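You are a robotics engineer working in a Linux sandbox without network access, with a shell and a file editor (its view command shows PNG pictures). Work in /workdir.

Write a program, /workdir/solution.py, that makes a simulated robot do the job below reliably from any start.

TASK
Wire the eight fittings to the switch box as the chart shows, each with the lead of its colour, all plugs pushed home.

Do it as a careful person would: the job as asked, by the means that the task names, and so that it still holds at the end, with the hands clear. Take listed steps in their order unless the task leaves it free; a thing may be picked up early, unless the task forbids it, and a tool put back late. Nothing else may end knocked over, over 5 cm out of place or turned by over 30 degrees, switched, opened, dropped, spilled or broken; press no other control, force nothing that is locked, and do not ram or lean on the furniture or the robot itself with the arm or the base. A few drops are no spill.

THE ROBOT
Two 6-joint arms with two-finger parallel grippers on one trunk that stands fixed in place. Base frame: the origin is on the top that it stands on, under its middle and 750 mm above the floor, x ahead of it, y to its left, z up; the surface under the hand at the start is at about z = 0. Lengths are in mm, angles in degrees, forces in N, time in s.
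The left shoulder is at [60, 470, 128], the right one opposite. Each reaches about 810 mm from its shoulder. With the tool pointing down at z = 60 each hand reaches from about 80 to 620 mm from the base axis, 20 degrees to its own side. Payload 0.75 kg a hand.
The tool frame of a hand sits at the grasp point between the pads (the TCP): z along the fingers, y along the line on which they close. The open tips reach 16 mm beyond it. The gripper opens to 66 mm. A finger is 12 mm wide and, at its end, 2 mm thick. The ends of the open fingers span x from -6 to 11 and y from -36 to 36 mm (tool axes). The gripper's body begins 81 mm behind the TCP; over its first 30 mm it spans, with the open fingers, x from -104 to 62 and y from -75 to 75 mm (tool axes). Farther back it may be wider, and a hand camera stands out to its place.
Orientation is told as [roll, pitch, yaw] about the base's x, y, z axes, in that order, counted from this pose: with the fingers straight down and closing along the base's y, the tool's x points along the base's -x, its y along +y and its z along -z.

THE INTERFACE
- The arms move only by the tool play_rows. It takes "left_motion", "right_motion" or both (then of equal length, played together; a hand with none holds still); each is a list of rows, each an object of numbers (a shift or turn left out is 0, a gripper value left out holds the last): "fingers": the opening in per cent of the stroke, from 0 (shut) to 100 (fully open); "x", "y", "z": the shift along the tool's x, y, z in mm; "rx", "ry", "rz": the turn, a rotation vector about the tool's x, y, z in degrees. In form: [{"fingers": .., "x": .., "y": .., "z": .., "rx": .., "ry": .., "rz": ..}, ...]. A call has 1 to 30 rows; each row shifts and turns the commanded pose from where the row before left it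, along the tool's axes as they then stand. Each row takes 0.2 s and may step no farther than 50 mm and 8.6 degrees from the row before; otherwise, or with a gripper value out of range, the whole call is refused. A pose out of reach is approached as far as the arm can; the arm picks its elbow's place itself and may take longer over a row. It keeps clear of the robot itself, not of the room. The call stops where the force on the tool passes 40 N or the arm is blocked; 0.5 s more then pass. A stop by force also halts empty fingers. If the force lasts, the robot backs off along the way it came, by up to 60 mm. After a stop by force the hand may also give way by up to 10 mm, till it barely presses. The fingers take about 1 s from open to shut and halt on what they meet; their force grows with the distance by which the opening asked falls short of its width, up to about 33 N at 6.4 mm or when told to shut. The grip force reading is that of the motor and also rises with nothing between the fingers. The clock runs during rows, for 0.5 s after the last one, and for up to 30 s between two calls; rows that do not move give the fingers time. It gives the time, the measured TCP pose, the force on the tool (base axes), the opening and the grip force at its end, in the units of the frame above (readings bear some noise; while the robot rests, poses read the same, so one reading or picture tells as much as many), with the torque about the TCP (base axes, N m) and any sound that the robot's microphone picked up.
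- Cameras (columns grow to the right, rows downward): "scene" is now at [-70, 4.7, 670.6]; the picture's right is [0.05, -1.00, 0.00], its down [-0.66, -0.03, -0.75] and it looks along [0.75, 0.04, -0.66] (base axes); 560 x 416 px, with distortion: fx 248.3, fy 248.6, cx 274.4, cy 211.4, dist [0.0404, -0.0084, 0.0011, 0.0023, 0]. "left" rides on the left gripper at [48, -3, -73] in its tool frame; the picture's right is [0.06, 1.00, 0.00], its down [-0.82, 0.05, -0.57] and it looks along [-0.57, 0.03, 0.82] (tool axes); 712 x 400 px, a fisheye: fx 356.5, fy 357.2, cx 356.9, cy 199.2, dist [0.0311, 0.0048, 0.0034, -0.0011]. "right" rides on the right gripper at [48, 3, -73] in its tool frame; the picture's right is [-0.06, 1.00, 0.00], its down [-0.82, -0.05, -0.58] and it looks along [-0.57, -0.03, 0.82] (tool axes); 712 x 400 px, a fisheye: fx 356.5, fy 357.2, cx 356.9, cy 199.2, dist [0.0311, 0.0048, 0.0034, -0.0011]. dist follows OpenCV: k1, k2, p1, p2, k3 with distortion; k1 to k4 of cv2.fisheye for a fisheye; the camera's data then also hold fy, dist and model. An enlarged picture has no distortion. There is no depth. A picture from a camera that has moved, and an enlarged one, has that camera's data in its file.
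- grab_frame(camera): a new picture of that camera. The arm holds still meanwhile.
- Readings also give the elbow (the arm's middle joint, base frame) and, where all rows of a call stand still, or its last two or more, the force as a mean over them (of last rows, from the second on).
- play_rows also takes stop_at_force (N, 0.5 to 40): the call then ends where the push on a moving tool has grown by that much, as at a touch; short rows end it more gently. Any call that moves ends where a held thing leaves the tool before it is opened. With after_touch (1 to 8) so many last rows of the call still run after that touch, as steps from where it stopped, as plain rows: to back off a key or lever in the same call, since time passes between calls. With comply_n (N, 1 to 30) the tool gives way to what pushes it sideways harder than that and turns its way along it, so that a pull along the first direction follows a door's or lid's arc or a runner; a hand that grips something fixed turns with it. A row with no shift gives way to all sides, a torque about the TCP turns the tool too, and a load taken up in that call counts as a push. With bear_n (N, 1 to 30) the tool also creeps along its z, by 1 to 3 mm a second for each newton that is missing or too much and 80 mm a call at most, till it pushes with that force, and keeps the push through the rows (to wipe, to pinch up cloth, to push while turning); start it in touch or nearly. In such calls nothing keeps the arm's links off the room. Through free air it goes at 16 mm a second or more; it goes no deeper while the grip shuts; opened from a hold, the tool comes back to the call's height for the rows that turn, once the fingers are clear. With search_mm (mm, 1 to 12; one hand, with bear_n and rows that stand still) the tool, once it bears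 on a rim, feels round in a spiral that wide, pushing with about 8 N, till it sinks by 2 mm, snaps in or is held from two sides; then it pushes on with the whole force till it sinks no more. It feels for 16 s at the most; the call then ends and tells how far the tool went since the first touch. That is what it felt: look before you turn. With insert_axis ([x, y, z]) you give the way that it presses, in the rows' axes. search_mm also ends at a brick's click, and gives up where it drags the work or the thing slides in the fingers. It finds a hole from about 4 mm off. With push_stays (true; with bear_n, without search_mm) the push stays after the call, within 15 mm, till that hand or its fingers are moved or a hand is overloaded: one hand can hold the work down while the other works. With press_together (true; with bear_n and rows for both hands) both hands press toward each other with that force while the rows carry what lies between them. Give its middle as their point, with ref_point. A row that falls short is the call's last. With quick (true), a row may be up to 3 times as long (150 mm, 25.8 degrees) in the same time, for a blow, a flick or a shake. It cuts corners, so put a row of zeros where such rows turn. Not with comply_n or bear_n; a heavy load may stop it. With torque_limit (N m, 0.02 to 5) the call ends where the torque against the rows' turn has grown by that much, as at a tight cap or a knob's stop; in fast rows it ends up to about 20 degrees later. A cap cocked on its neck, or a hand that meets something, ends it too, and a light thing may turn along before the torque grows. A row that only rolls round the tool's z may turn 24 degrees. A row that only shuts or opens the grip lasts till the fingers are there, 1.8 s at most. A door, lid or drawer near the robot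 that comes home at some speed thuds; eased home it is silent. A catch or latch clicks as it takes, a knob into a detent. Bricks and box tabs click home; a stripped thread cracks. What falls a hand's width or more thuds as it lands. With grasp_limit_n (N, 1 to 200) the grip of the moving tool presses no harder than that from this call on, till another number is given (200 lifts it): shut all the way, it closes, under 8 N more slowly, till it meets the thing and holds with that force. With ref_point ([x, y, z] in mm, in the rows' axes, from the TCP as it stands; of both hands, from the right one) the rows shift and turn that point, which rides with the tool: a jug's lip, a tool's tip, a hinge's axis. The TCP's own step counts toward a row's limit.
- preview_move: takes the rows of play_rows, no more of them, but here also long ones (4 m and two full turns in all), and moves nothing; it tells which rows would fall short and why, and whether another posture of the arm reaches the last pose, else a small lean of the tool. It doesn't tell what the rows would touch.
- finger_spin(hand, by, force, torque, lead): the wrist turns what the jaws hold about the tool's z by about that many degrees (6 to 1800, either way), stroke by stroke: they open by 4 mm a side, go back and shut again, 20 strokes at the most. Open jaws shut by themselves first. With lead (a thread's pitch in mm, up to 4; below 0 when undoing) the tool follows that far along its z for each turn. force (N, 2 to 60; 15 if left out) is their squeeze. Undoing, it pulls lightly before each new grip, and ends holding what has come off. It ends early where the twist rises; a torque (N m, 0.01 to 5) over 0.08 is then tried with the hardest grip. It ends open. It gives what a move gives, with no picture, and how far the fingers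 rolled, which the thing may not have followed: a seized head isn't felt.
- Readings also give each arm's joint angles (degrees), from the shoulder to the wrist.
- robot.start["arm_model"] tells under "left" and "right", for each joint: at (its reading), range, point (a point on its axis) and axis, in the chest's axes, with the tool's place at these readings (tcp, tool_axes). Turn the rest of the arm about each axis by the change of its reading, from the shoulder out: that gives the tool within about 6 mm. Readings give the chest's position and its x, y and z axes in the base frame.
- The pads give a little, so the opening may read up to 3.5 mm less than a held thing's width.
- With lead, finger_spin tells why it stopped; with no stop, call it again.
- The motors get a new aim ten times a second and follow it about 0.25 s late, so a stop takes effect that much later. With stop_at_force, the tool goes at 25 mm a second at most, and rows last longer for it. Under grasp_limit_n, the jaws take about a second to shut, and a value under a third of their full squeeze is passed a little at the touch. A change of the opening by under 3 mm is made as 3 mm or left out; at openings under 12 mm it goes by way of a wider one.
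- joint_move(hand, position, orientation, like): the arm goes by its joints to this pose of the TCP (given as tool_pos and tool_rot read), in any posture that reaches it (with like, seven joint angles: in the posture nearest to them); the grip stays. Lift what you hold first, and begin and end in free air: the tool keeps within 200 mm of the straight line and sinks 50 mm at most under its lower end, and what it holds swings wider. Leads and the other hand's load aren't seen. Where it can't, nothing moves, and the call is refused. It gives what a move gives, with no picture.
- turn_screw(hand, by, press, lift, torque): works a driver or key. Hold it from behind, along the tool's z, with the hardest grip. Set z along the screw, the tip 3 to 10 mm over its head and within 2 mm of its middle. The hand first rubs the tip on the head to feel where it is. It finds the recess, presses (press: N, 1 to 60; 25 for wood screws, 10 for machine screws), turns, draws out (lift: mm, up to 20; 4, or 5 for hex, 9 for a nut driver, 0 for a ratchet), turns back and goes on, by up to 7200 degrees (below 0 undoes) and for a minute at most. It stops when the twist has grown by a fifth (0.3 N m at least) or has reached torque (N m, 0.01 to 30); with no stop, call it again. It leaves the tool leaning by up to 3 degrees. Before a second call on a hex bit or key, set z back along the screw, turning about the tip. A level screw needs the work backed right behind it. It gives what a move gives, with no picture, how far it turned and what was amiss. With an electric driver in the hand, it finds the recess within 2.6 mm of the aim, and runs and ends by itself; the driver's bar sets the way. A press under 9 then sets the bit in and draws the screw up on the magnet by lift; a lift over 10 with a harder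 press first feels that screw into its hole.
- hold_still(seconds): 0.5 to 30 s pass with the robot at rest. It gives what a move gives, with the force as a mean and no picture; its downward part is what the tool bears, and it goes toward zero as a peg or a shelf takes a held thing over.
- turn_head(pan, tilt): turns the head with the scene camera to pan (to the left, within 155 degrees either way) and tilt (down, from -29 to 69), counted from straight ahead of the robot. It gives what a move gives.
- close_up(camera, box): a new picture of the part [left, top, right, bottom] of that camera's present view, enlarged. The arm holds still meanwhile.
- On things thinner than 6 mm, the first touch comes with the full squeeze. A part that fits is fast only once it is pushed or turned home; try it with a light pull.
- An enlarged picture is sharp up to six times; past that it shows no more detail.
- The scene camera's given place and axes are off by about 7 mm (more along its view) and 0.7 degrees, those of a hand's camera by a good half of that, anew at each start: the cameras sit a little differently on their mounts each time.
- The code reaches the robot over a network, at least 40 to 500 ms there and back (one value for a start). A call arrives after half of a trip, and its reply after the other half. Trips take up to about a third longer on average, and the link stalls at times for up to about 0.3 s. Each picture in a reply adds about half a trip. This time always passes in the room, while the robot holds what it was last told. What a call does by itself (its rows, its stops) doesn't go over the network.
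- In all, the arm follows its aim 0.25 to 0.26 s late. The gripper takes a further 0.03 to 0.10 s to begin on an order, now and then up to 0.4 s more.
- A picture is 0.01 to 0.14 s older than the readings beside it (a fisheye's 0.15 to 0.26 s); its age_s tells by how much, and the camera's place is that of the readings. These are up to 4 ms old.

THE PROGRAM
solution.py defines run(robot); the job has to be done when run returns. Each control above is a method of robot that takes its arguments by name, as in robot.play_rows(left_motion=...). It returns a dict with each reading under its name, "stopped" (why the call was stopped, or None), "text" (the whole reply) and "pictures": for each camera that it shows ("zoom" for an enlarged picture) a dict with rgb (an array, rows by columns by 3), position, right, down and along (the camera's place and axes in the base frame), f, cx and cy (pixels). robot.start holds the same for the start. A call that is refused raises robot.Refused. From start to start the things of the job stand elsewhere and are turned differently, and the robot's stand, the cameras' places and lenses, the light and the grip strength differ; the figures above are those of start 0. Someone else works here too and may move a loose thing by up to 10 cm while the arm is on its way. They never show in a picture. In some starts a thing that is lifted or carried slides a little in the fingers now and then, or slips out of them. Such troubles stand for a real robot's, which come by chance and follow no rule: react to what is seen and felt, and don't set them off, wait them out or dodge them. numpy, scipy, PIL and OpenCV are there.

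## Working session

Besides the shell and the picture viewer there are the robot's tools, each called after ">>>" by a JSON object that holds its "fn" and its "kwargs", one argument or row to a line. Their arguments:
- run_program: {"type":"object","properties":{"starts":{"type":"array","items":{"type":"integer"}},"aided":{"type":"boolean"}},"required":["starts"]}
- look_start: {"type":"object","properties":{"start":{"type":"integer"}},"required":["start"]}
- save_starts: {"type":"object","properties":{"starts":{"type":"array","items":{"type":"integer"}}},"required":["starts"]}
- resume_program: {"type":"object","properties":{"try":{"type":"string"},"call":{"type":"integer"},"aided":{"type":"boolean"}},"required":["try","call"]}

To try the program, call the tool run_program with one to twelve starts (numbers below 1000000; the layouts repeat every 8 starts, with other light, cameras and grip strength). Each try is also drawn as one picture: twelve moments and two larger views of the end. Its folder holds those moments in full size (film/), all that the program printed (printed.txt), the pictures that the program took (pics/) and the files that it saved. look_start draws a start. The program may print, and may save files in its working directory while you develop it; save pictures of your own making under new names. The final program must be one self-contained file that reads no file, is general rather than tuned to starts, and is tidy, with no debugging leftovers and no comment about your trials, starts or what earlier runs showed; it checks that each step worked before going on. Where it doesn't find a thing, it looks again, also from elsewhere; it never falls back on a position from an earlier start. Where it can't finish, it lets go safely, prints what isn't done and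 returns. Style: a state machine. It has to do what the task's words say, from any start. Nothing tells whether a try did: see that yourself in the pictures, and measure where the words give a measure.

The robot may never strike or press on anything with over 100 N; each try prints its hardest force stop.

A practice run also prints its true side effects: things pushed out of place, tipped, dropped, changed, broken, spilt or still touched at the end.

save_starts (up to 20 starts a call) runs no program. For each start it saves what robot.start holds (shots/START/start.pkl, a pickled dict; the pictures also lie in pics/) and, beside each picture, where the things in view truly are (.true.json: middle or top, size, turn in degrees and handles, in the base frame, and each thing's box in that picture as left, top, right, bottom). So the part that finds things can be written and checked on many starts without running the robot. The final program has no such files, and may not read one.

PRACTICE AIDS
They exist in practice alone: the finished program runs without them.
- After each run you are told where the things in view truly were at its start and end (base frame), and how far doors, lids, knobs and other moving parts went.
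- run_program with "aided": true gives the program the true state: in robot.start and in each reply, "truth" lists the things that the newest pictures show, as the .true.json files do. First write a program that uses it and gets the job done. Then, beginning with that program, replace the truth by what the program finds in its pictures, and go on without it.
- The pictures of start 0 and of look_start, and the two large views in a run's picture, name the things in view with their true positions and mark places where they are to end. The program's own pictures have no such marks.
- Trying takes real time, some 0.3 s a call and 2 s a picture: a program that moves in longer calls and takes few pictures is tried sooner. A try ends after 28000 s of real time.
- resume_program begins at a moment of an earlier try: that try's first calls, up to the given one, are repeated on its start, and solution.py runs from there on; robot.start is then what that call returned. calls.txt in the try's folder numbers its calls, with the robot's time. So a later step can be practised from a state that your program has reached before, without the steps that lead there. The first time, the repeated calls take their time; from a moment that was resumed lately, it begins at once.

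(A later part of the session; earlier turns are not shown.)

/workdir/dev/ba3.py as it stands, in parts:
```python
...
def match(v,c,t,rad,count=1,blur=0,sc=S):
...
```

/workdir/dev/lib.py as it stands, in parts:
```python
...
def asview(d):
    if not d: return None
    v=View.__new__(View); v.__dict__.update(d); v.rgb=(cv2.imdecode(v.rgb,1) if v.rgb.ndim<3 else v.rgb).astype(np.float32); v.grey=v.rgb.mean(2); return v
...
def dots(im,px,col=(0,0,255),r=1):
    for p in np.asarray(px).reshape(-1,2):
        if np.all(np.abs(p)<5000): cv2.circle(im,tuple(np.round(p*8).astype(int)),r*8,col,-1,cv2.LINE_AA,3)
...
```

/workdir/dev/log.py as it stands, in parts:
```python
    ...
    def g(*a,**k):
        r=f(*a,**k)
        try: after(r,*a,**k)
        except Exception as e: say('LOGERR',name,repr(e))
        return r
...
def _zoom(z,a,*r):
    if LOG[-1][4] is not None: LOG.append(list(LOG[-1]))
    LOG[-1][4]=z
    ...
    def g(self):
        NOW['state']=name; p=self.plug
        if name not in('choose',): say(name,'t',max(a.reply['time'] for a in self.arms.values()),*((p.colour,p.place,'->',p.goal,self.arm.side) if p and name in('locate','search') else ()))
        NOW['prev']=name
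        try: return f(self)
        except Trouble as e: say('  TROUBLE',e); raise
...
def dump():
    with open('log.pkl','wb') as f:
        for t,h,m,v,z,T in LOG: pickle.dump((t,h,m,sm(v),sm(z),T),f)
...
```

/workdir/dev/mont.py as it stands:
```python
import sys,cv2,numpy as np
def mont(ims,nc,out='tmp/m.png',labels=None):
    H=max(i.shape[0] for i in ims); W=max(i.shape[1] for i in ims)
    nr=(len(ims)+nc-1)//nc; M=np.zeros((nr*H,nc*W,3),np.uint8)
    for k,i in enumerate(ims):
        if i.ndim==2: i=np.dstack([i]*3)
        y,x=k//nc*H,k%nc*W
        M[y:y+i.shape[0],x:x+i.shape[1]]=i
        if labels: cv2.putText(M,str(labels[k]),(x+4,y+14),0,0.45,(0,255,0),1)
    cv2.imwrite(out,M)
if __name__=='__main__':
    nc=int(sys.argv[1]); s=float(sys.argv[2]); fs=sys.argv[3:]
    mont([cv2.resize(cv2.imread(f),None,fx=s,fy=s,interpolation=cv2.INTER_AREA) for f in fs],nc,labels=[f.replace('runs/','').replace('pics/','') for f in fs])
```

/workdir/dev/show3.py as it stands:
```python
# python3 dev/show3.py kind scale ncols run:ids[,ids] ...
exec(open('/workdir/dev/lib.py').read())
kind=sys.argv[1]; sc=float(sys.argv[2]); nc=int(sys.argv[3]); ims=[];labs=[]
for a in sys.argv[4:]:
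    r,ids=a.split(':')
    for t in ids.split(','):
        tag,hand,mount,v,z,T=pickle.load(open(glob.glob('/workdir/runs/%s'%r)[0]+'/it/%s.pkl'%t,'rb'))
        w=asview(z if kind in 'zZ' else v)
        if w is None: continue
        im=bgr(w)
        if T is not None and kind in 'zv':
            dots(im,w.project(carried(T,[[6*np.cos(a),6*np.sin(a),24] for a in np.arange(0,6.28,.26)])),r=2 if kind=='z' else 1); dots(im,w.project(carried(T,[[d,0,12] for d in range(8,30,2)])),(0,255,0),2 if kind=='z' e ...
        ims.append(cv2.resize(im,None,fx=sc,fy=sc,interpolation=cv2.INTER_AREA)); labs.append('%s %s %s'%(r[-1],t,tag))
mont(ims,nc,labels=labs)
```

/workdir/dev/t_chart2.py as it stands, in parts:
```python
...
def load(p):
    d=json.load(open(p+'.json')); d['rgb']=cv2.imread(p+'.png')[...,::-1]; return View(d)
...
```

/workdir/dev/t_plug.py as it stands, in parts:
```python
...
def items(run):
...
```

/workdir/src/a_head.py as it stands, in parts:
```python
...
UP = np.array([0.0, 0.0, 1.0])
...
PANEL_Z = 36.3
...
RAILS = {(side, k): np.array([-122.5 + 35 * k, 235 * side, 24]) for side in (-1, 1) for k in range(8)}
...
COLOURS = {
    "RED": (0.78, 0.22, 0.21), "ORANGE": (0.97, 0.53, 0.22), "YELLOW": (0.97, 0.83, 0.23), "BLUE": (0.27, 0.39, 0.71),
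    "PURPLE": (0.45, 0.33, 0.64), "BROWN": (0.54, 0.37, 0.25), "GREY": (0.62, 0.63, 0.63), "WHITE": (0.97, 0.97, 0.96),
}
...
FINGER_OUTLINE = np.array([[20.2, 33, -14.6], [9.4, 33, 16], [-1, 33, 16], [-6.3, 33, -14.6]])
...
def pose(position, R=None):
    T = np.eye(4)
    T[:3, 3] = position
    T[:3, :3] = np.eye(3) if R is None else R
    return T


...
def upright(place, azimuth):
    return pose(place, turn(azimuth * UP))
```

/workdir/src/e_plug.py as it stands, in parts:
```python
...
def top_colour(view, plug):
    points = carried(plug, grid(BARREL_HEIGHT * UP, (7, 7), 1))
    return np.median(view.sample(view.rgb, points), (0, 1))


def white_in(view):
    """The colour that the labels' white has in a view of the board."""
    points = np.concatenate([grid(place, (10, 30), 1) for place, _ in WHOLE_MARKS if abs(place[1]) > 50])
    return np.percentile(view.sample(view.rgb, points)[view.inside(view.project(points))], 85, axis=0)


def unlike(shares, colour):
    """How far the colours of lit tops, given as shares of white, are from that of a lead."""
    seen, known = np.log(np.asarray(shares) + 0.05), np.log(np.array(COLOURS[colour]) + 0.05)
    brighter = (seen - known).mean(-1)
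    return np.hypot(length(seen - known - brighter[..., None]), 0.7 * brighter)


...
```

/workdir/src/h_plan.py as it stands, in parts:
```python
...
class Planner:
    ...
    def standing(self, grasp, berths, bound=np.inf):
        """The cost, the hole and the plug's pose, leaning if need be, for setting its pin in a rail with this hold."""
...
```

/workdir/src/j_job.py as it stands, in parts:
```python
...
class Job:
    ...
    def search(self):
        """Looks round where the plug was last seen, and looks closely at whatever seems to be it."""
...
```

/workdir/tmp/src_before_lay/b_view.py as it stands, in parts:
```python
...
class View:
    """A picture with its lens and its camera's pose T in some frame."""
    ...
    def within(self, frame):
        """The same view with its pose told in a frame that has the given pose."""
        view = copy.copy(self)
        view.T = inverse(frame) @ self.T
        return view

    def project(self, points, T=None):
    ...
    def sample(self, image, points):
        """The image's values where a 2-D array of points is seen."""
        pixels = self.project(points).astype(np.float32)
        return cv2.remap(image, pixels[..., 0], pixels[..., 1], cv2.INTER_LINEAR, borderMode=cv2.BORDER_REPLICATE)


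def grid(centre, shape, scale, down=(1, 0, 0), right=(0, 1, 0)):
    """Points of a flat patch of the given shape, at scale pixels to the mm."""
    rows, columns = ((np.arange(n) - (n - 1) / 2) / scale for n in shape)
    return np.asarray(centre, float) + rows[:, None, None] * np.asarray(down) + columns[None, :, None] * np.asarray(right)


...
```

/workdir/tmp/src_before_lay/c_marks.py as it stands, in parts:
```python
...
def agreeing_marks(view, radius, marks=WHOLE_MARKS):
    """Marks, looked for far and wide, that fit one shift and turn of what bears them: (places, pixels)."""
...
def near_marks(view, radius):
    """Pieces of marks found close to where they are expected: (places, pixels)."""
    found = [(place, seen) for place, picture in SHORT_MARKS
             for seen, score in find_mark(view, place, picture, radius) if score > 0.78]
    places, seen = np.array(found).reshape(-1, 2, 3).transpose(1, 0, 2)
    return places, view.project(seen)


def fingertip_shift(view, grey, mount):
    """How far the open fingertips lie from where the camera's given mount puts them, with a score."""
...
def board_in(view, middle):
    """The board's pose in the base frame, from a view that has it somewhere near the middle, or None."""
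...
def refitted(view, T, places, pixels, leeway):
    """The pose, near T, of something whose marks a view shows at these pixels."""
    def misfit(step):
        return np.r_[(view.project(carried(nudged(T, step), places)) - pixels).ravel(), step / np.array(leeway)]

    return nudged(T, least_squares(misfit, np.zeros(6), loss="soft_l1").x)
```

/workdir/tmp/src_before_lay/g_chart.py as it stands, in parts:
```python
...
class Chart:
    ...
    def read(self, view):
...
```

```bash
cd /workdir; cat > dev/t_tip2.py <<'EOF'
exec(open('/workdir/dev/lib.py').read())
ims=[]
for r,k in (('026_start104',0),('026_start104',5),('026_start104',10),('026_start97',0),('025_start58',0),('026_start112',0)):
    E=[pickle.load(open(f'/workdir/runs/{r}/it/{i}.pkl','rb')) for i in range(k,k+5)]
    V=[asview(e[3]) for e in E]; g=np.max([v.grey for v in V],0); m=E[0][2]; im=cv2.cvtColor(g.clip(0,255).astype(np.uint8),cv2.COLOR_GRAY2BGR)
    tot=np.zeros(3)
    for it,col in enumerate(((0,0,255),(0,255,255),(0,255,0))):
        for side in (-1,1): o=FINGER_OUTLINE*[1,side,1]; dots(im,V[0].project(np.concatenate([np.linspace(a,b,8) for a,b in zip(o,o[1:])]),m),col)
        s,sc=fingertip_shift(V[0],g,m); m=pose(-s)@m; tot+=s; print(r,k,it,tot,'%.2f'%sc)
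    ims.append(im[60:330,130:590])
mont(ims,3)
EOF
python3 dev/t_tip2.py
```

```text
026_start104 0 0 [  0.49  -6.55 -12.54] 0.78
026_start104 0 1 [  0.45  -6.53 -12.99] 0.98
026_start104 0 2 [  0.44  -6.53 -13.  ] 0.99
026_start104 5 0 [  0.19  -6.49 -12.39] 0.85
026_start104 5 1 [  0.43  -6.56 -12.87] 0.98
026_start104 5 2 [  0.42  -6.56 -12.93] 0.98
026_start104 10 0 [-3.6  -0.3   0.88] 0.98
026_start104 10 1 [-3.22 -0.31  1.02] 0.99
026_start104 10 2 [-3.29 -0.29  1.01] 0.99
026_start97 0 0 [-8.39 -3.75  0.53] 0.97
026_start97 0 1 [-7.39 -3.73  0.86] 0.99
026_start97 0 2 [-7.47 -3.74  0.78] 0.99
025_start58 0 0 [-6.37  0.76  7.31] 0.97
025_start58 0 1 [-5.7   0.75  7.65] 0.99
025_start58 0 2 [-5.83  0.73  7.74] 0.99
026_start112 0 0 [ 5.06 -3.16 -8.67] 0.99
026_start112 0 1 [ 4.65 -3.15 -8.99] 0.98
026_start112 0 2 [ 4.73 -3.14 -9.01] 0.98
```

View /workdir/tmp/m.png

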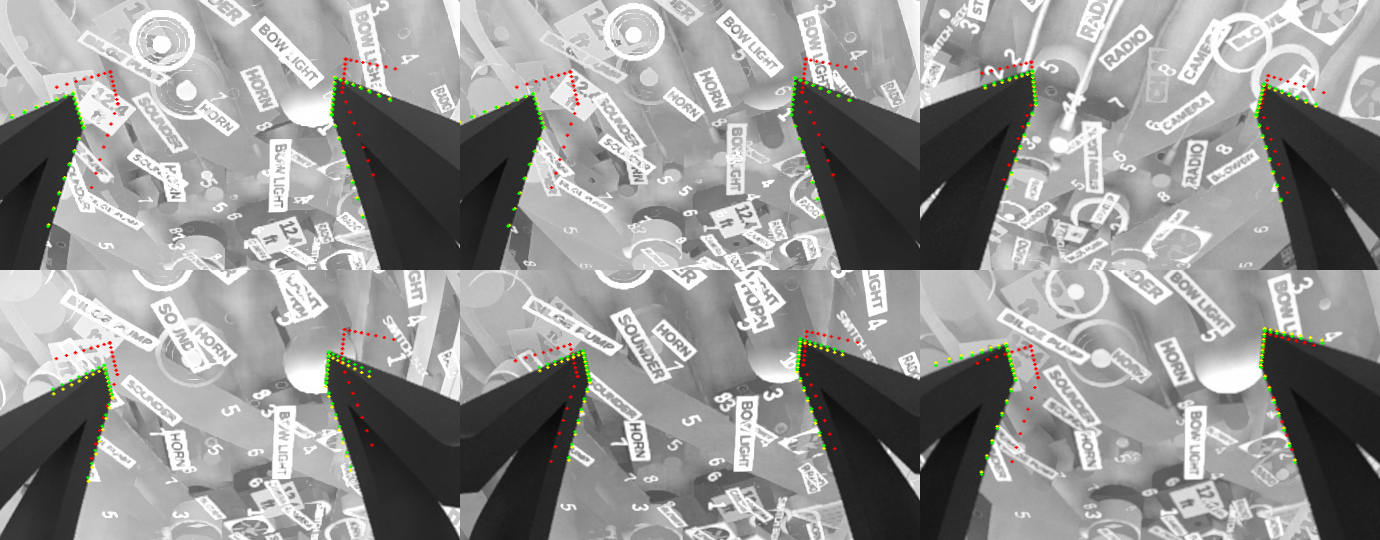

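```bash
cd /workdir; for a in 96:1065:1280 100:544:610 101:834:915; do IFS=: read r t0 t1 <<< "$a"; echo == $r; awk -v a=$t0 -v b=$t1 '/^[a-z_]+ t /{t=$3} t>=a&&t<=b' runs/026_start$r/log.txt | grep -v "marks\|trim\|sink\|way " | cut -c1-150 | grep "^[a-z]\|plug\|snap" | awk '/^[a-z]/{printf "\n%s %s:",$1,$3;next}{printf " %s",$1}'; done
```

```text
== 96

plan 1065.8:
locate 1065.8: [138]
grasp 1070.2:
lift 1079.8: [139]
carry 1082.0: [140]
enter 1086.7: [141] [142] [143]
seat 1109.3: [144]
lift 1121.2: [145]
carry 1128.5:
sweep 1128.5: [146] [147] [148] [149]
enter 1170.7: [150] [151]
seat 1190.0: [152]
lift 1201.9: [153]
carry 1209.3: [154]
stand 1213.9: [155] [156]
release 1230.5:
plan 1235.8:
locate 1235.8: [157]
grasp 1238.0:
lift 1250.8: [158]
carry 1252.9: [159]
enter 1257.7: [160] [161]
seat 1276.2: !! [162]== 100

locate 544.5: [79]
grasp 548.2:
lift 558.5: [80]
carry 560.6: [81]
enter 565.2: [82] [83]
seat 577.6: [84]
lift 588.7: [85]
carry 595.3:
sweep 595.3: [86] [87] [88] [89]== 101

plan 834.4:
locate 834.4: [116] [117]
grasp 843.1:
lift 856.6: [118]
carry 858.8: [119]
enter 865.1: [120] [121]
seat 883.9: [122]
lift 895.6: [123]
carry 902.8:
sweep 902.8: [124] [125] [126] [127]
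```

```bash
cd /workdir; python3 dev/show3.py Z 0.47 4 026_start96:141,144,146,150,152,160,162 026_start100:82,84,86 026_start101:120,122
```

```text
(no output)
```

View /workdir/tmp/m.png

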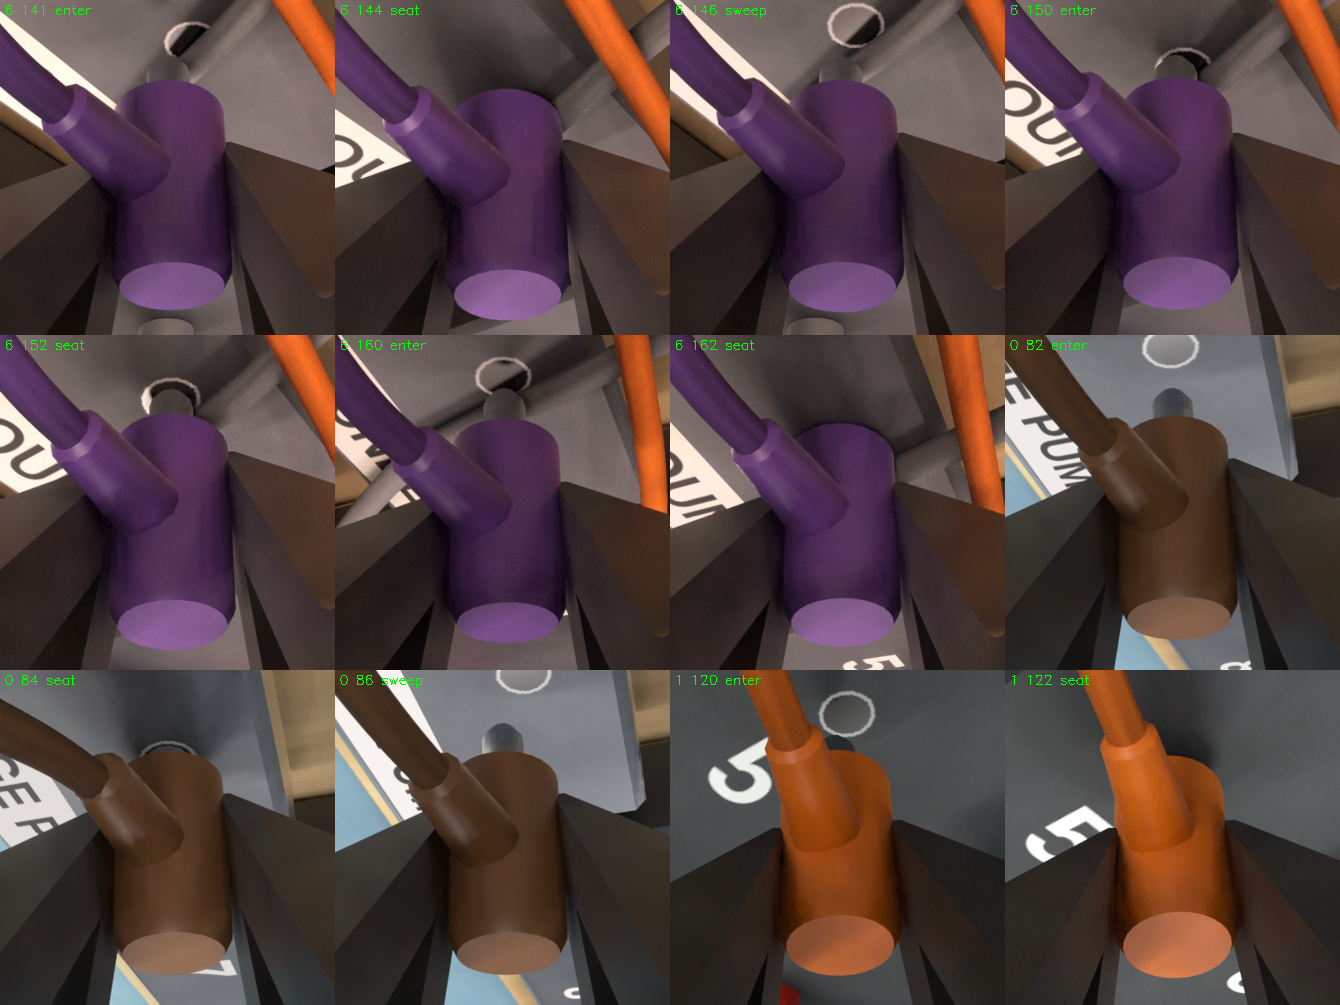

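```bash
cd /workdir; python3 - <<'EOF'
import glob,re,collections,numpy as np
D=collections.defaultdict(list); bad=[]
for f in sorted(glob.glob('runs/02[3-9]_start*/log.txt')):
    col=None;st=None
    for l in open(f):
        m=re.match(r'(\w+) t ([\d.]+)(?: (\w+) (.*) ->)?',l)
        if m:
            st=m.group(1)
            if m.group(3): col=m.group(3); pl=m.group(4)
        m=re.search(r'plug ([\d.]+) .*standing.* col ([\d.]+) (\w*)',l)
        if m and st=='locate' and pl.startswith('(') and float(m.group(1))>.62:
            D[col].append(float(m.group(2)))
            if m.group(3): bad.append((f,col,l.strip()[:20],m.group(2),m.group(3)))
for c,v in D.items(): print(c,len(v),np.percentile(v,[50,95,100]))
print(bad)
EOF
ls dev; python3 - <<'EOF'
exec(open('/workdir/dev/lib.py').read())
for a in COLOURS: print(a,[ '%.2f'%unlike(COLOURS[a],b) for b in COLOURS])
EOF
```

```text
WHITE 83 [0.04 0.23 0.28]
YELLOW 82 [0.15   0.2995 0.39  ]
BLUE 59 [0.07 0.16 0.27]
RED 58 [0.14   0.2415 0.27  ]
BROWN 82 [0.12 0.18 0.24]
GREY 60 [0.07 0.17 0.2 ]
ORANGE 82 [0.12   0.2195 0.31  ]
PURPLE 61 [0.07 0.13 0.21]
[('runs/024_start1/log.txt', 'WHITE', '[20] plug 0.91 [-17.', '0.21', 'GREY'), ('runs/024_start3/log.txt', 'WHITE', '[84] plug 0.66 [-16.', '0.23', 'GREY'), ('runs/025_start57/log.txt', 'WHITE', '[20] plug 0.84 [-17.', '0.16', 'GREY'), ('runs/025_start58/log.txt', 'WHITE', '[21] plug 0.82 [-17.', '0.19', 'GREY'), ('runs/025_start59/log.txt', 'WHITE', '[21] plug 0.86 [-17.', '0.21', 'GREY'), ('runs/025_start60/log.txt', 'WHITE', '[21] plug 0.81 [-17.', '0.24', 'GREY'), ('runs/025_start62/log.txt', 'WHITE', '[21] plug 0.79 [-18.', '0.22', 'GREY'), ('runs/026_start102/log.txt', 'WHITE', '[21] plug 0.81 [-17.', '0.28', 'GREY'), ('runs/026_start103/log.txt', 'WHITE', '[21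] plug 0.80 [-17.', '0.23', 'GREY'), ('runs/026_start106/log.txt', 'WHITE', '[22] plug 0.84 [-17.', '0.16', 'GREY'), ('runs/026_start112/log.txt', 'WHITE', '[21] plug 0.77 [-17.', '0.23', 'GREY'), ('runs/026_start98/log.txt', 'WHITE', '[20] plug 0.82 [-17.', '0.23', 'GREY')]
an_err.py
an_fric.py
an_fric2.py
an_peck.py
an_seat.py
an_slide.py
ba0.py
ba1.py
ba2.py
ba3.py
ba4.py
ba5.py
brief.py
drops.py
exp_fric.py
fake.py
font.py
geo.py
kin.py
lib.py
log.py
loose_set.py
mc_chart.py
mc_chart2.py
mc_plan.py
mc_plan2.py
mock.py
mock_extra.py
mont.py
odd.py
old_e_plug.py
show.py
show2.py
show3.py
snaps.py
sol_023.py
sol_024.py
sol_025.py
sol_026.py
split.py
src_022
t56.py
t_bend.py
t_chart0.py
t_chart1.py
t_chart2.py
t_close.py
t_geo.py
t_height.py
t_loose.py
t_plug.py
t_plug2.py
t_plug3.py
t_plug4.py
t_scene.py
t_tip.py
t_tip2.py
t_top.py
t_wide.py
tips.py
view.py
x1.py
x2.py
x3.py
x4.py
x5.py
x6.py
x7.py
RED ['0.00', '0.59', '0.92', '1.48', '1.07', '0.56', '1.02', '1.15']
ORANGE ['0.59', '0.00', '0.34', '1.56', '1.25', '0.50', '0.97', '1.03']
YELLOW ['0.92', '0.34', '0.00', '1.62', '1.38', '0.66', '1.01', '1.05']
BLUE ['1.48', '1.56', '1.62', '0.00', '0.47', '1.10', '0.66', '0.82']
PURPLE ['1.07', '1.25', '1.38', '0.47', '0.00', '0.80', '0.47', '0.65']
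BROWN ['0.56', '0.50', '0.66', '1.10', '0.80', '0.00', '0.59', '0.78']
GREY ['1.02', '0.97', '1.01', '0.66', '0.47', '0.59', '0.00', '0.29']
WHITE ['1.15', '1.03', '1.05', '0.82', '0.65', '0.78', '0.29', '0.00']
```

```bash
cd /workdir; ls runs/026_start96/pics | head -12; ls runs/026_start96/pics | wc -l; cat runs/026_start96/pics/*zoom*.json | head -c 700; du -sh runs; df -h /workdir | tail -1
```

```text
000_left.json
000_left.png
000_right.json
000_right.png
000_scene.json
000_scene.png
005_scene.json
005_scene.png
006_zoom.json
006_zoom.png
007_zoom.json
007_zoom.png
726
{"position": [-75.8, 0.1, 660.7], "right": [0.0009, -1.0, 0.0], "down": [-0.7441, -0.0006, -0.6681], "along": [0.6681, 0.0006, -0.7441], "f": 855.4, "cx": 281.6, "cy": 205.0, "age_s": 0.039}{"position": [-75.8, 0.1, 660.7], "right": [0.0009, -1.0, 0.0], "down": [-0.7441, -0.0006, -0.6681], "along": [0.6681, 0.0006, -0.7441], "f": 812.9, "cx": 378.9, "cy": 235.9, "age_s": 0.025}{"position": [445.2, 380.1, 186.5], "right": [0.976, 0.217, 0.0189], "down": [0.167, -0.8011, 0.5747], "along": [0.1399, -0.5577, -0.8182], "f": 1271.9, "cx": 400.7, "cy": 705.0, "age_s": 0.243}{"position": [451.9, 376.9, 135.0], "right": [0.9988, 0.0484, 0.0113], "down": [0.0325, -0.8092, 0.5867], "along": [0.0376, -011G	runs
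/dev/vda        252G   13G   69G  16% /
```

```bash
cd /workdir; cat > dev/t_col.py <<'EOF'
exec(open('/workdir/dev/lib.py').read())
import json
def load(p): d=json.load(open(p)); d['rgb']=cv2.imread(p[:-4]+'png')[...,::-1]; return View(d)
for r in sorted(glob.glob('/workdir/runs/02[3-9]_start*')):
    z=sorted(glob.glob(r+'/pics/*_zoom.json'))[:2]
    a,view=load(z[0]),load(z[1]); board=board_in(a,np.array([480.,0,PANEL_Z]))
    places, pixels = agreeing_marks(view.within(board), 40)
    for radius in (6, 3):
        board = refitted(view, board, places, pixels, [20, 20, 20, 2, 2, 2])
        places, pixels = near_marks(view.within(board), radius)
    view=view.within(board)
    racked = {hole: top_colour(view, pose(place)) / white_in(view) for hole, place in RAILS.items()}
    colours = [colour for colour in COLOURS for _ in range(2)]
    M = np.array([unlike(list(racked.values()), colour) for colour in colours])
    k=linear_sum_assignment(M)[1]; A=M[:,k]; d=np.diag(A); sw=A+A.T-d-d[:,None]
    for i in range(16): sw[i,i]=sw[i,i^1]=9
    i,j=np.unravel_index(sw.argmin(),sw.shape)
    print(r[-12:],len(places),'worst %.2f %s'%(d.max(),colours[d.argmax()]),'margin %.2f'%sw.min(),colours[i],colours[j],''.join('%x'%x for x in np.sort(k.reshape(8,2),1).ravel()))
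EOF
python3 dev/t_col.py
```

```text
/023_start11 33 worst 0.06 ORANGE margin 0.54 GREY WHITE ef01cd89672345ab
/023_start12 33 worst 0.09 ORANGE margin 0.51 GREY WHITE ef01cd89672345ab
/023_start17 33 worst 0.09 ORANGE margin 0.51 GREY WHITE ef01cd89672345ab
/023_start24 33 worst 0.05 BROWN margin 0.54 GREY WHITE ef01cd89672345ab
s/024_start1 27 worst 0.16 YELLOW margin 0.44 ORANGE YELLOW ef01cd89672345ab
s/024_start2 33 worst 0.22 YELLOW margin 0.38 YELLOW ORANGE ef01cd89672345ab
s/024_start3 33 worst 0.05 RED margin 0.51 GREY WHITE ef01cd89672345ab
s/024_start5 33 worst 0.06 RED margin 0.53 GREY WHITE ef01cd89672345ab
/025_start56 33 worst 0.07 YELLOW margin 0.53 GREY WHITE ef01cd89672345ab
/025_start57 33 worst 0.08 YELLOW margin 0.53 GREY WHITE ef01cd89672345ab
/025_start58 33 worst 0.13 YELLOW margin 0.48 WHITE GREY ef01cd89672345ab
/025_start59 33 worst 0.08 ORANGE margin 0.54 GREY WHITE ef01cd89672345ab
/025_start60 33 worst 0.07 RED margin 0.52 GREY WHITE ef01cd89672345ab
/025_start61 33 worst 0.08 ORANGE margin 0.49 GREY WHITE ef01cd89672345ab
/025_start62 33 worst 0.16 ORANGE margin 0.41 YELLOW ORANGE ef01cd89672345ab
/025_start63 33 worst 0.07 PURPLE margin 0.49 GREY WHITE ef01cd89672345ab
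026_start100 32 worst 0.18 ORANGE margin 0.40 YELLOW ORANGE ef01cd89672345ab
026_start101 33 worst 0.10 ORANGE margin 0.52 YELLOW ORANGE ef01cd89672345ab
026_start102 33 worst 0.13 ORANGE margin 0.53 ORANGE YELLOW ef01cd89672345ab
026_start103 33 worst 0.16 YELLOW margin 0.49 GREY WHITE ef01cd89672345ab
026_start104 33 worst 0.36 YELLOW margin 0.25 ORANGE YELLOW ef01cd89672345ab
026_start106 33 worst 0.07 RED margin 0.53 GREY WHITE ef01cd89672345ab
026_start112 25 worst 0.14 YELLOW margin 0.46 ORANGE YELLOW ef01cd89672345ab
/026_start56 33 worst 0.08 YELLOW margin 0.53 GREY WHITE ef01cd89672345ab
/026_start96 33 worst 0.08 YELLOW margin 0.55 GREY WHITE ef01cd89672345ab
/026_start97 33 worst 0.33 YELLOW margin 0.26 ORANGE YELLOW ef01cd89672345ab
/026_start98 32 worst 0.30 ORANGE margin 0.10 GREY WHITE ef01cd89672345ab
/026_start99 33 worst 0.12 YELLOW margin 0.47 GREY WHITE ef01cd89672345ab
```

```bash
cd /workdir; cat >> dev/t_col.py <<'EOF'
    if r[-3:] in ('t98','104','t97','t96'):
        print(white_in(view),*[np.round(np.array(v)*white_in(view)).astype(int) for v in racked.values()])
        M=M**2;k=linear_sum_assignment(M)[1]; A=M[:,k]; d=np.diag(A); sw=A+A.T-d-d[:,None]
        for i in range(16): sw[i,i]=sw[i,i^1]=9
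        print('   squared',sw.min())
        im=bgr(view); dots(im,view.project(np.array(list(RAILS.values()))+24*UP)); globals().setdefault('IM',[]).append(im[80:400])
mont(IM,2)
EOF
sed -i "s#runs/02\[3-9\]_start\*'#runs/026_start*'#" dev/t_col.py; python3 dev/t_col.py | grep -B1 -A1 "^\["
```

```text
026_start104 33 worst 0.36 YELLOW margin 0.25 ORANGE YELLOW ef01cd89672345ab
[251.86 253.25 253.51] [255 162  91] [254 163  91] [160 118  90] [160 118  88] [183 188 195] [182 186 194] [142 105 200] [138 104 199] [ 88 127 222] [ 83 124 222] [254 254 254] [255 255 255] [254 243 102] [255 245 102] [227  71  69] [226  72  73]
   squared 0.11473572283847969
--
/026_start96 33 worst 0.08 YELLOW margin 0.55 GREY WHITE ef01cd89672345ab
[253.49 252.42 250.81] [248 131  57] [248 131  57] [139  96  69] [138  94  67] [157 155 157] [158 155 158] [119  83 161] [117  82 161] [ 65  99 180] [ 64  98 180] [251 245 242] [249 244 241] [246 205  51] [246 207  51] [201  54  51] [200  57  54]
   squared 0.16675792792189417
/026_start97 33 worst 0.33 YELLOW margin 0.26 ORANGE YELLOW ef01cd89672345ab
[251.97 250.79 252.38] [254 158  87] [253 157  85] [161 113  80] [161 112  81] [182 180 187] [183 181 188] [140  97 192] [138  98 191] [ 76 113 208] [ 75 113 210] [255 251 255] [255 252 255] [253 230  92] [253 233  97] [225  65  64] [224  66  66]
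   squared 0.12157987070295793
/026_start98 32 worst 0.30 ORANGE margin 0.10 GREY WHITE ef01cd89672345ab
[255.   255.   254.96] [255 197  82] [255 197  82] [202 140  94] [202 139  94] [229 228 226] [228 227 225] [171 121 229] [167 119 227] [ 95 146 254] [ 95 146 254] [255 255 255] [255 255 255] [255 255  77] [255 255  78] [254  82  75] [254  82  77]
   squared 0.04243140395407264
```

View /workdir/tmp/m.png

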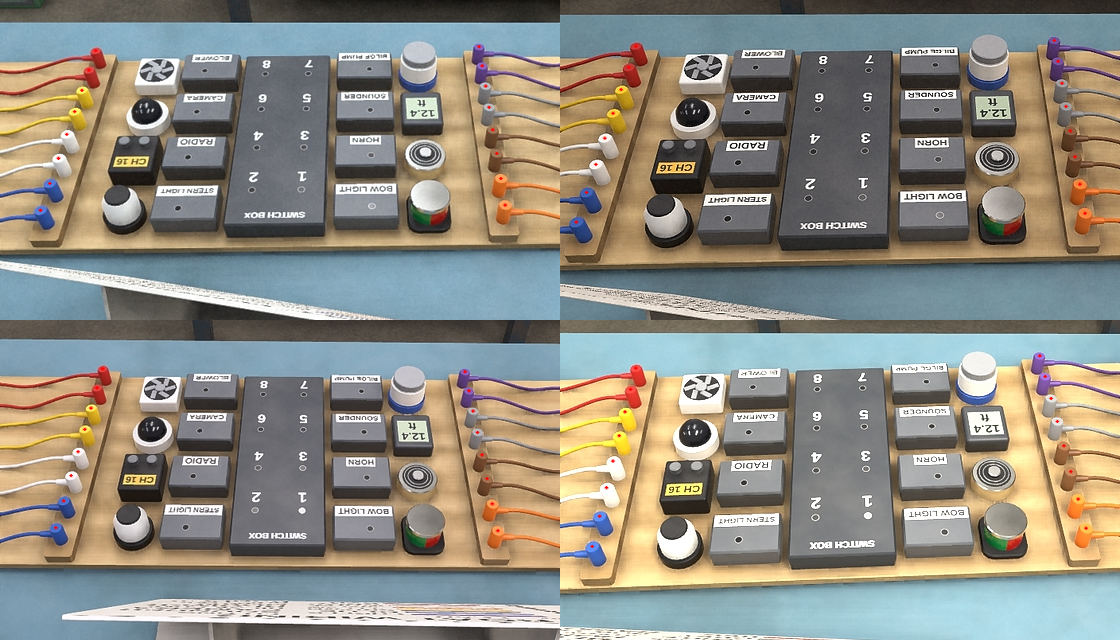

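```bash
cd /workdir; cat > dev/t_col2.py <<'EOF'
exec(open('/workdir/dev/lib.py').read())
import json
B={0:(510.5,97.6,.9),1:(460,25,0),2:(465.5,48.8,2.6),3:(462,31.2,1.1),4:(460,25,0),5:(460,25,0),6:(466,9.7,1.1),7:(466.5,49.1,.9)}
def load(p): d=json.load(open(p)); d['rgb']=cv2.imread(p[:-4]+'png')[...,::-1]; return View(d)
out=[]
for p in glob.glob('/workdir/shots/*/pics/000_scene.json')+glob.glob('/workdir/runs/026*/pics/000_scene.json'):
    k=int(p.split('/')[3].split('start')[-1]); v=load(p).within(upright([*B[k%8][:2],0],B[k%8][2]))
    g=v.sample(v.rgb,grid([0,-330,12],(100,60),.5)).reshape(-1,3)
    out.append((np.median(g,0).round(),k))
out.sort(key=lambda o:o[0][1]); print(*['%d:%s'%(k,g.astype(int)) for g,k in out[:5]+out[-16:]])
EOF
python3 dev/t_col2.py
cat > dev/t_col3.py <<'EOF'
exec(open('/workdir/dev/lib.py').read())
import json
def load(p): d=json.load(open(p)); d['rgb']=cv2.imread(p[:-4]+'png')[...,::-1]; return View(d)
D={}
for r in sorted(glob.glob('/workdir/runs/02[3-9]_start*')):
    z=sorted(glob.glob(r+'/pics/*_zoom.json'))[:2]
    a,view=load(z[0]),load(z[1]); board=board_in(a,np.array([480.,0,PANEL_Z]))
    places, pixels = agreeing_marks(view.within(board), 40)
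    for radius in (6, 3):
        board = refitted(view, board, places, pixels, [20, 20, 20, 2, 2, 2])
        places, pixels = near_marks(view.within(board), radius)
    view=view.within(board); D[r[-12:]]=view
    side=lambda p:np.median(view.sample(view.rgb,grid(p+[-7,0,12],(9,5),1,(0,0,1))),(0,1))
    print(r[-12:],*[np.round([top_colour(view,pose(RAILS[h])).mean(),side(RAILS[h]).mean()]).astype(int) for h in ((-1,4),(-1,5),(1,2),(1,3))], side(RAILS[-1,0]),side(RAILS[1,4]))
pickle.dump({k:v.__dict__ for k,v in D.items()},open('/workdir/tmp/heads.pkl','wb'))
EOF
python3 dev/t_col3.py
```

```text
24:[120  95  69] 8:[144 107  72] 56:[134 107  78] 9:[143 114  76] 29:[146 118  81] 34:[186 157 115] 52:[208 159 102] 6:[197 161 113] 2:[200 162 119] 30:[196 162 115] 1:[197 162 113] 27:[197 165 122] 26:[216 167 118] 104:[200 169 129] 100:[206 173 130] 50:[228 178 119] 97:[216 178 135] 33:[217 180 131] 43:[229 183 129] 37:[228 190 132] 98:[244 205 146]
/023_start11 [153 101] [153  96] [237 150] [238 151] [172.91  83.11  27.54] [164.69 131.41  23.18]
/023_start12 [153  94] [152  96] [237 148] [238 160] [177.31  82.51  24.44] [164.56 125.71  18.35]
/023_start17 [141  89] [141  89] [218 131] [219 144] [165.19  77.15  23.49] [156.92 119.68  18.46]
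/023_start24 [151  94] [151  92] [237 146] [237 151] [169.84  78.12  23.38] [162.12 122.62  19.4 ]
s/024_start1 [164  94] [165  94] [244 140] [244 148] [177.63  83.5   24.55] [159.71 123.23  18.7 ]
s/024_start2 [169 111] [168 110] [250 172] [252 179] [191.24  94.97  33.17] [192.94 151.18  26.55]
s/024_start3 [139  70] [139  75] [208 112] [212 122] [135.57  61.84  17.9 ] [129.16  97.    13.38]
s/024_start5 [148  87] [148  87] [225 137] [229 143] [154.62  74.36  22.48] [150.4  118.1   19.06]
/025_start56 [127  79] [125  78] [195 128] [195 132] [141.43  66.84  21.53] [138.84 109.23  18.34]
/025_start57 [146  90] [146  91] [225 138] [225 150] [167.88  78.16  23.19] [159.26 123.    18.  ]
/025_start58 [169 111] [168 112] [252 182] [252 184] [199.11  92.81  29.62] [194.4  147.29  22.94]
/025_start59 [154  97] [154  95] [241 151] [239 157] [168.87  80.12  25.59] [164.5  125.93  18.29]
/025_start60 [146  85] [145  84] [225 132] [229 141] [152.81  72.5   23.09] [149.22 114.24  16.83]
/025_start61 [151  82] [151  85] [237 134] [236 135] [159.81  70.22  21.37] [156.93 110.89  16.71]
/025_start62 [143 100] [144  98] [213 154] [212 159] [181.91  84.66  23.62] [173.43 132.13  16.  ]
/025_start63 [160  99] [161  95] [247 155] [248 163] [181.91  83.66  25.81] [176.43 131.56  20.53]
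026_start100 [180 110] [181 111] [254 166] [254 178] [187.28  91.29  31.88] [180.25 143.82  26.17]
026_start101 [147  90] [147  93] [227 143] [230 152] [162.25  78.25  23.82] [155.47 120.53  16.11]
026_start102 [140  88] [139  87] [229 144] [228 146] [165.46  77.91  21.21] [160.61 122.54  15.28]
026_start103 [144  96] [142  95] [225 151] [225 156] [179.62  78.47  20.97] [176.94 129.09  16.47]
026_start104 [188 112] [187 109] [254 174] [255 180] [183.16  91.59  33.23] [181.49 147.22  29.11]
026_start106 [138  76] [139  77] [216 125] [215 128] [134.59  61.56  18.65] [136.44 103.17  15.97]
026_start112 [157  92] [159  91] [245 157] [246 157] [161.46  79.81  28.35] [161.03 129.61  22.47]
/026_start56 [127  79] [125  77] [195 129] [195 134] [141.06  66.6   21.53] [139.66 109.62  18.41]
/026_start96 [156  98] [157  98] [246 155] [245 166] [176.33  83.06  27.44] [170.93 131.98  22.02]
/026_start97 [183 116] [184 116] [254 167] [254 175] [207.88  99.77  35.3 ] [192.59 150.38  28.05]
/026_start98 [228 160] [227 160] [255 247] [255 251] [254.58 137.47  47.17] [254.91 217.45  37.62]
/026_start99 [161 104] [162 102] [244 160] [244 163] [185.25  85.66  25.65] [184.38 140.45  22.41]
```

```bash
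cd /workdir; cat > dev/t_col4.py <<'EOF'
exec(open('/workdir/dev/lib.py').read())
D=pickle.load(open('/workdir/tmp/heads.pkl','rb'))
colours = [colour for colour in COLOURS for _ in range(2)]
def marg(sh):
    M = np.array([unlike(sh, colour) for colour in colours])**2
    k=linear_sum_assignment(M)[1]; A=M[:,k]; d=np.diag(A); sw=A+A.T-d-d[:,None]
    for i in range(16): sw[i,i]=sw[i,i^1]=9
    return '%.2f/%.3f%s'%(d.max()**.5,sw.min(),'' if ''.join('%x'%x for x in np.sort(k.reshape(8,2),1).ravel())=='ef01cd89672345ab' else 'X')
K=np.mean(list(COLOURS.values()),0)
for r,d in D.items():
  o=[]
  for gain in (1,1.25,1.6):
    view=View.__new__(View); view.__dict__.update(d); view.rgb=np.minimum(view.rgb*gain,255)
    top=np.array([top_colour(view,pose(p)) for p in RAILS.values()])
    side=np.array([np.median(view.sample(view.rgb,grid(p+[-7,0,12],(9,5),1,(0,0,1))),(0,1)) for p in RAILS.values()])
    o+=[marg(top/white_in(view)),marg((top+side)/(top+side).mean(0)*K),'|']
  print(r,*o)
EOF
python3 dev/t_col4.py | awk 'NR%3==0||/t98|104|X/'
```

```text
/023_start17 0.09/0.163 0.16/0.157 | 0.08/0.137 0.15/0.141 | 0.23/0.045 0.12/0.087 |
s/024_start2 0.22/0.148 0.08/0.154 | 0.35/0.072 0.10/0.110 | 0.54/-0.000 0.22/0.060 |
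/025_start56 0.07/0.162 0.10/0.170 | 0.07/0.162 0.10/0.170 | 0.21/0.087 0.10/0.126 |
/025_start59 0.08/0.165 0.15/0.168 | 0.15/0.105 0.13/0.130 | 0.32/0.011 0.12/0.079 |
/025_start62 0.16/0.145 0.13/0.153 | 0.19/0.130 0.13/0.144 | 0.39/0.037 0.16/0.089 |
026_start101 0.10/0.163 0.18/0.163 | 0.11/0.122 0.17/0.138 | 0.28/0.030 0.13/0.087 |
026_start104 0.36/0.115 0.13/0.133 | 0.52/0.032 0.20/0.086 | 0.63/-0.000X 0.32/0.059 |
/026_start56 0.08/0.163 0.09/0.171 | 0.07/0.163 0.09/0.171 | 0.21/0.088 0.10/0.127 |
/026_start97 0.33/0.122 0.11/0.126 | 0.48/0.040 0.16/0.079 | 0.59/-0.000X 0.30/0.053 |
/026_start98 0.30/0.042 0.11/0.097 | 0.49/-0.000 0.24/0.041 | 0.62/-0.000 0.34/0.003 |
```

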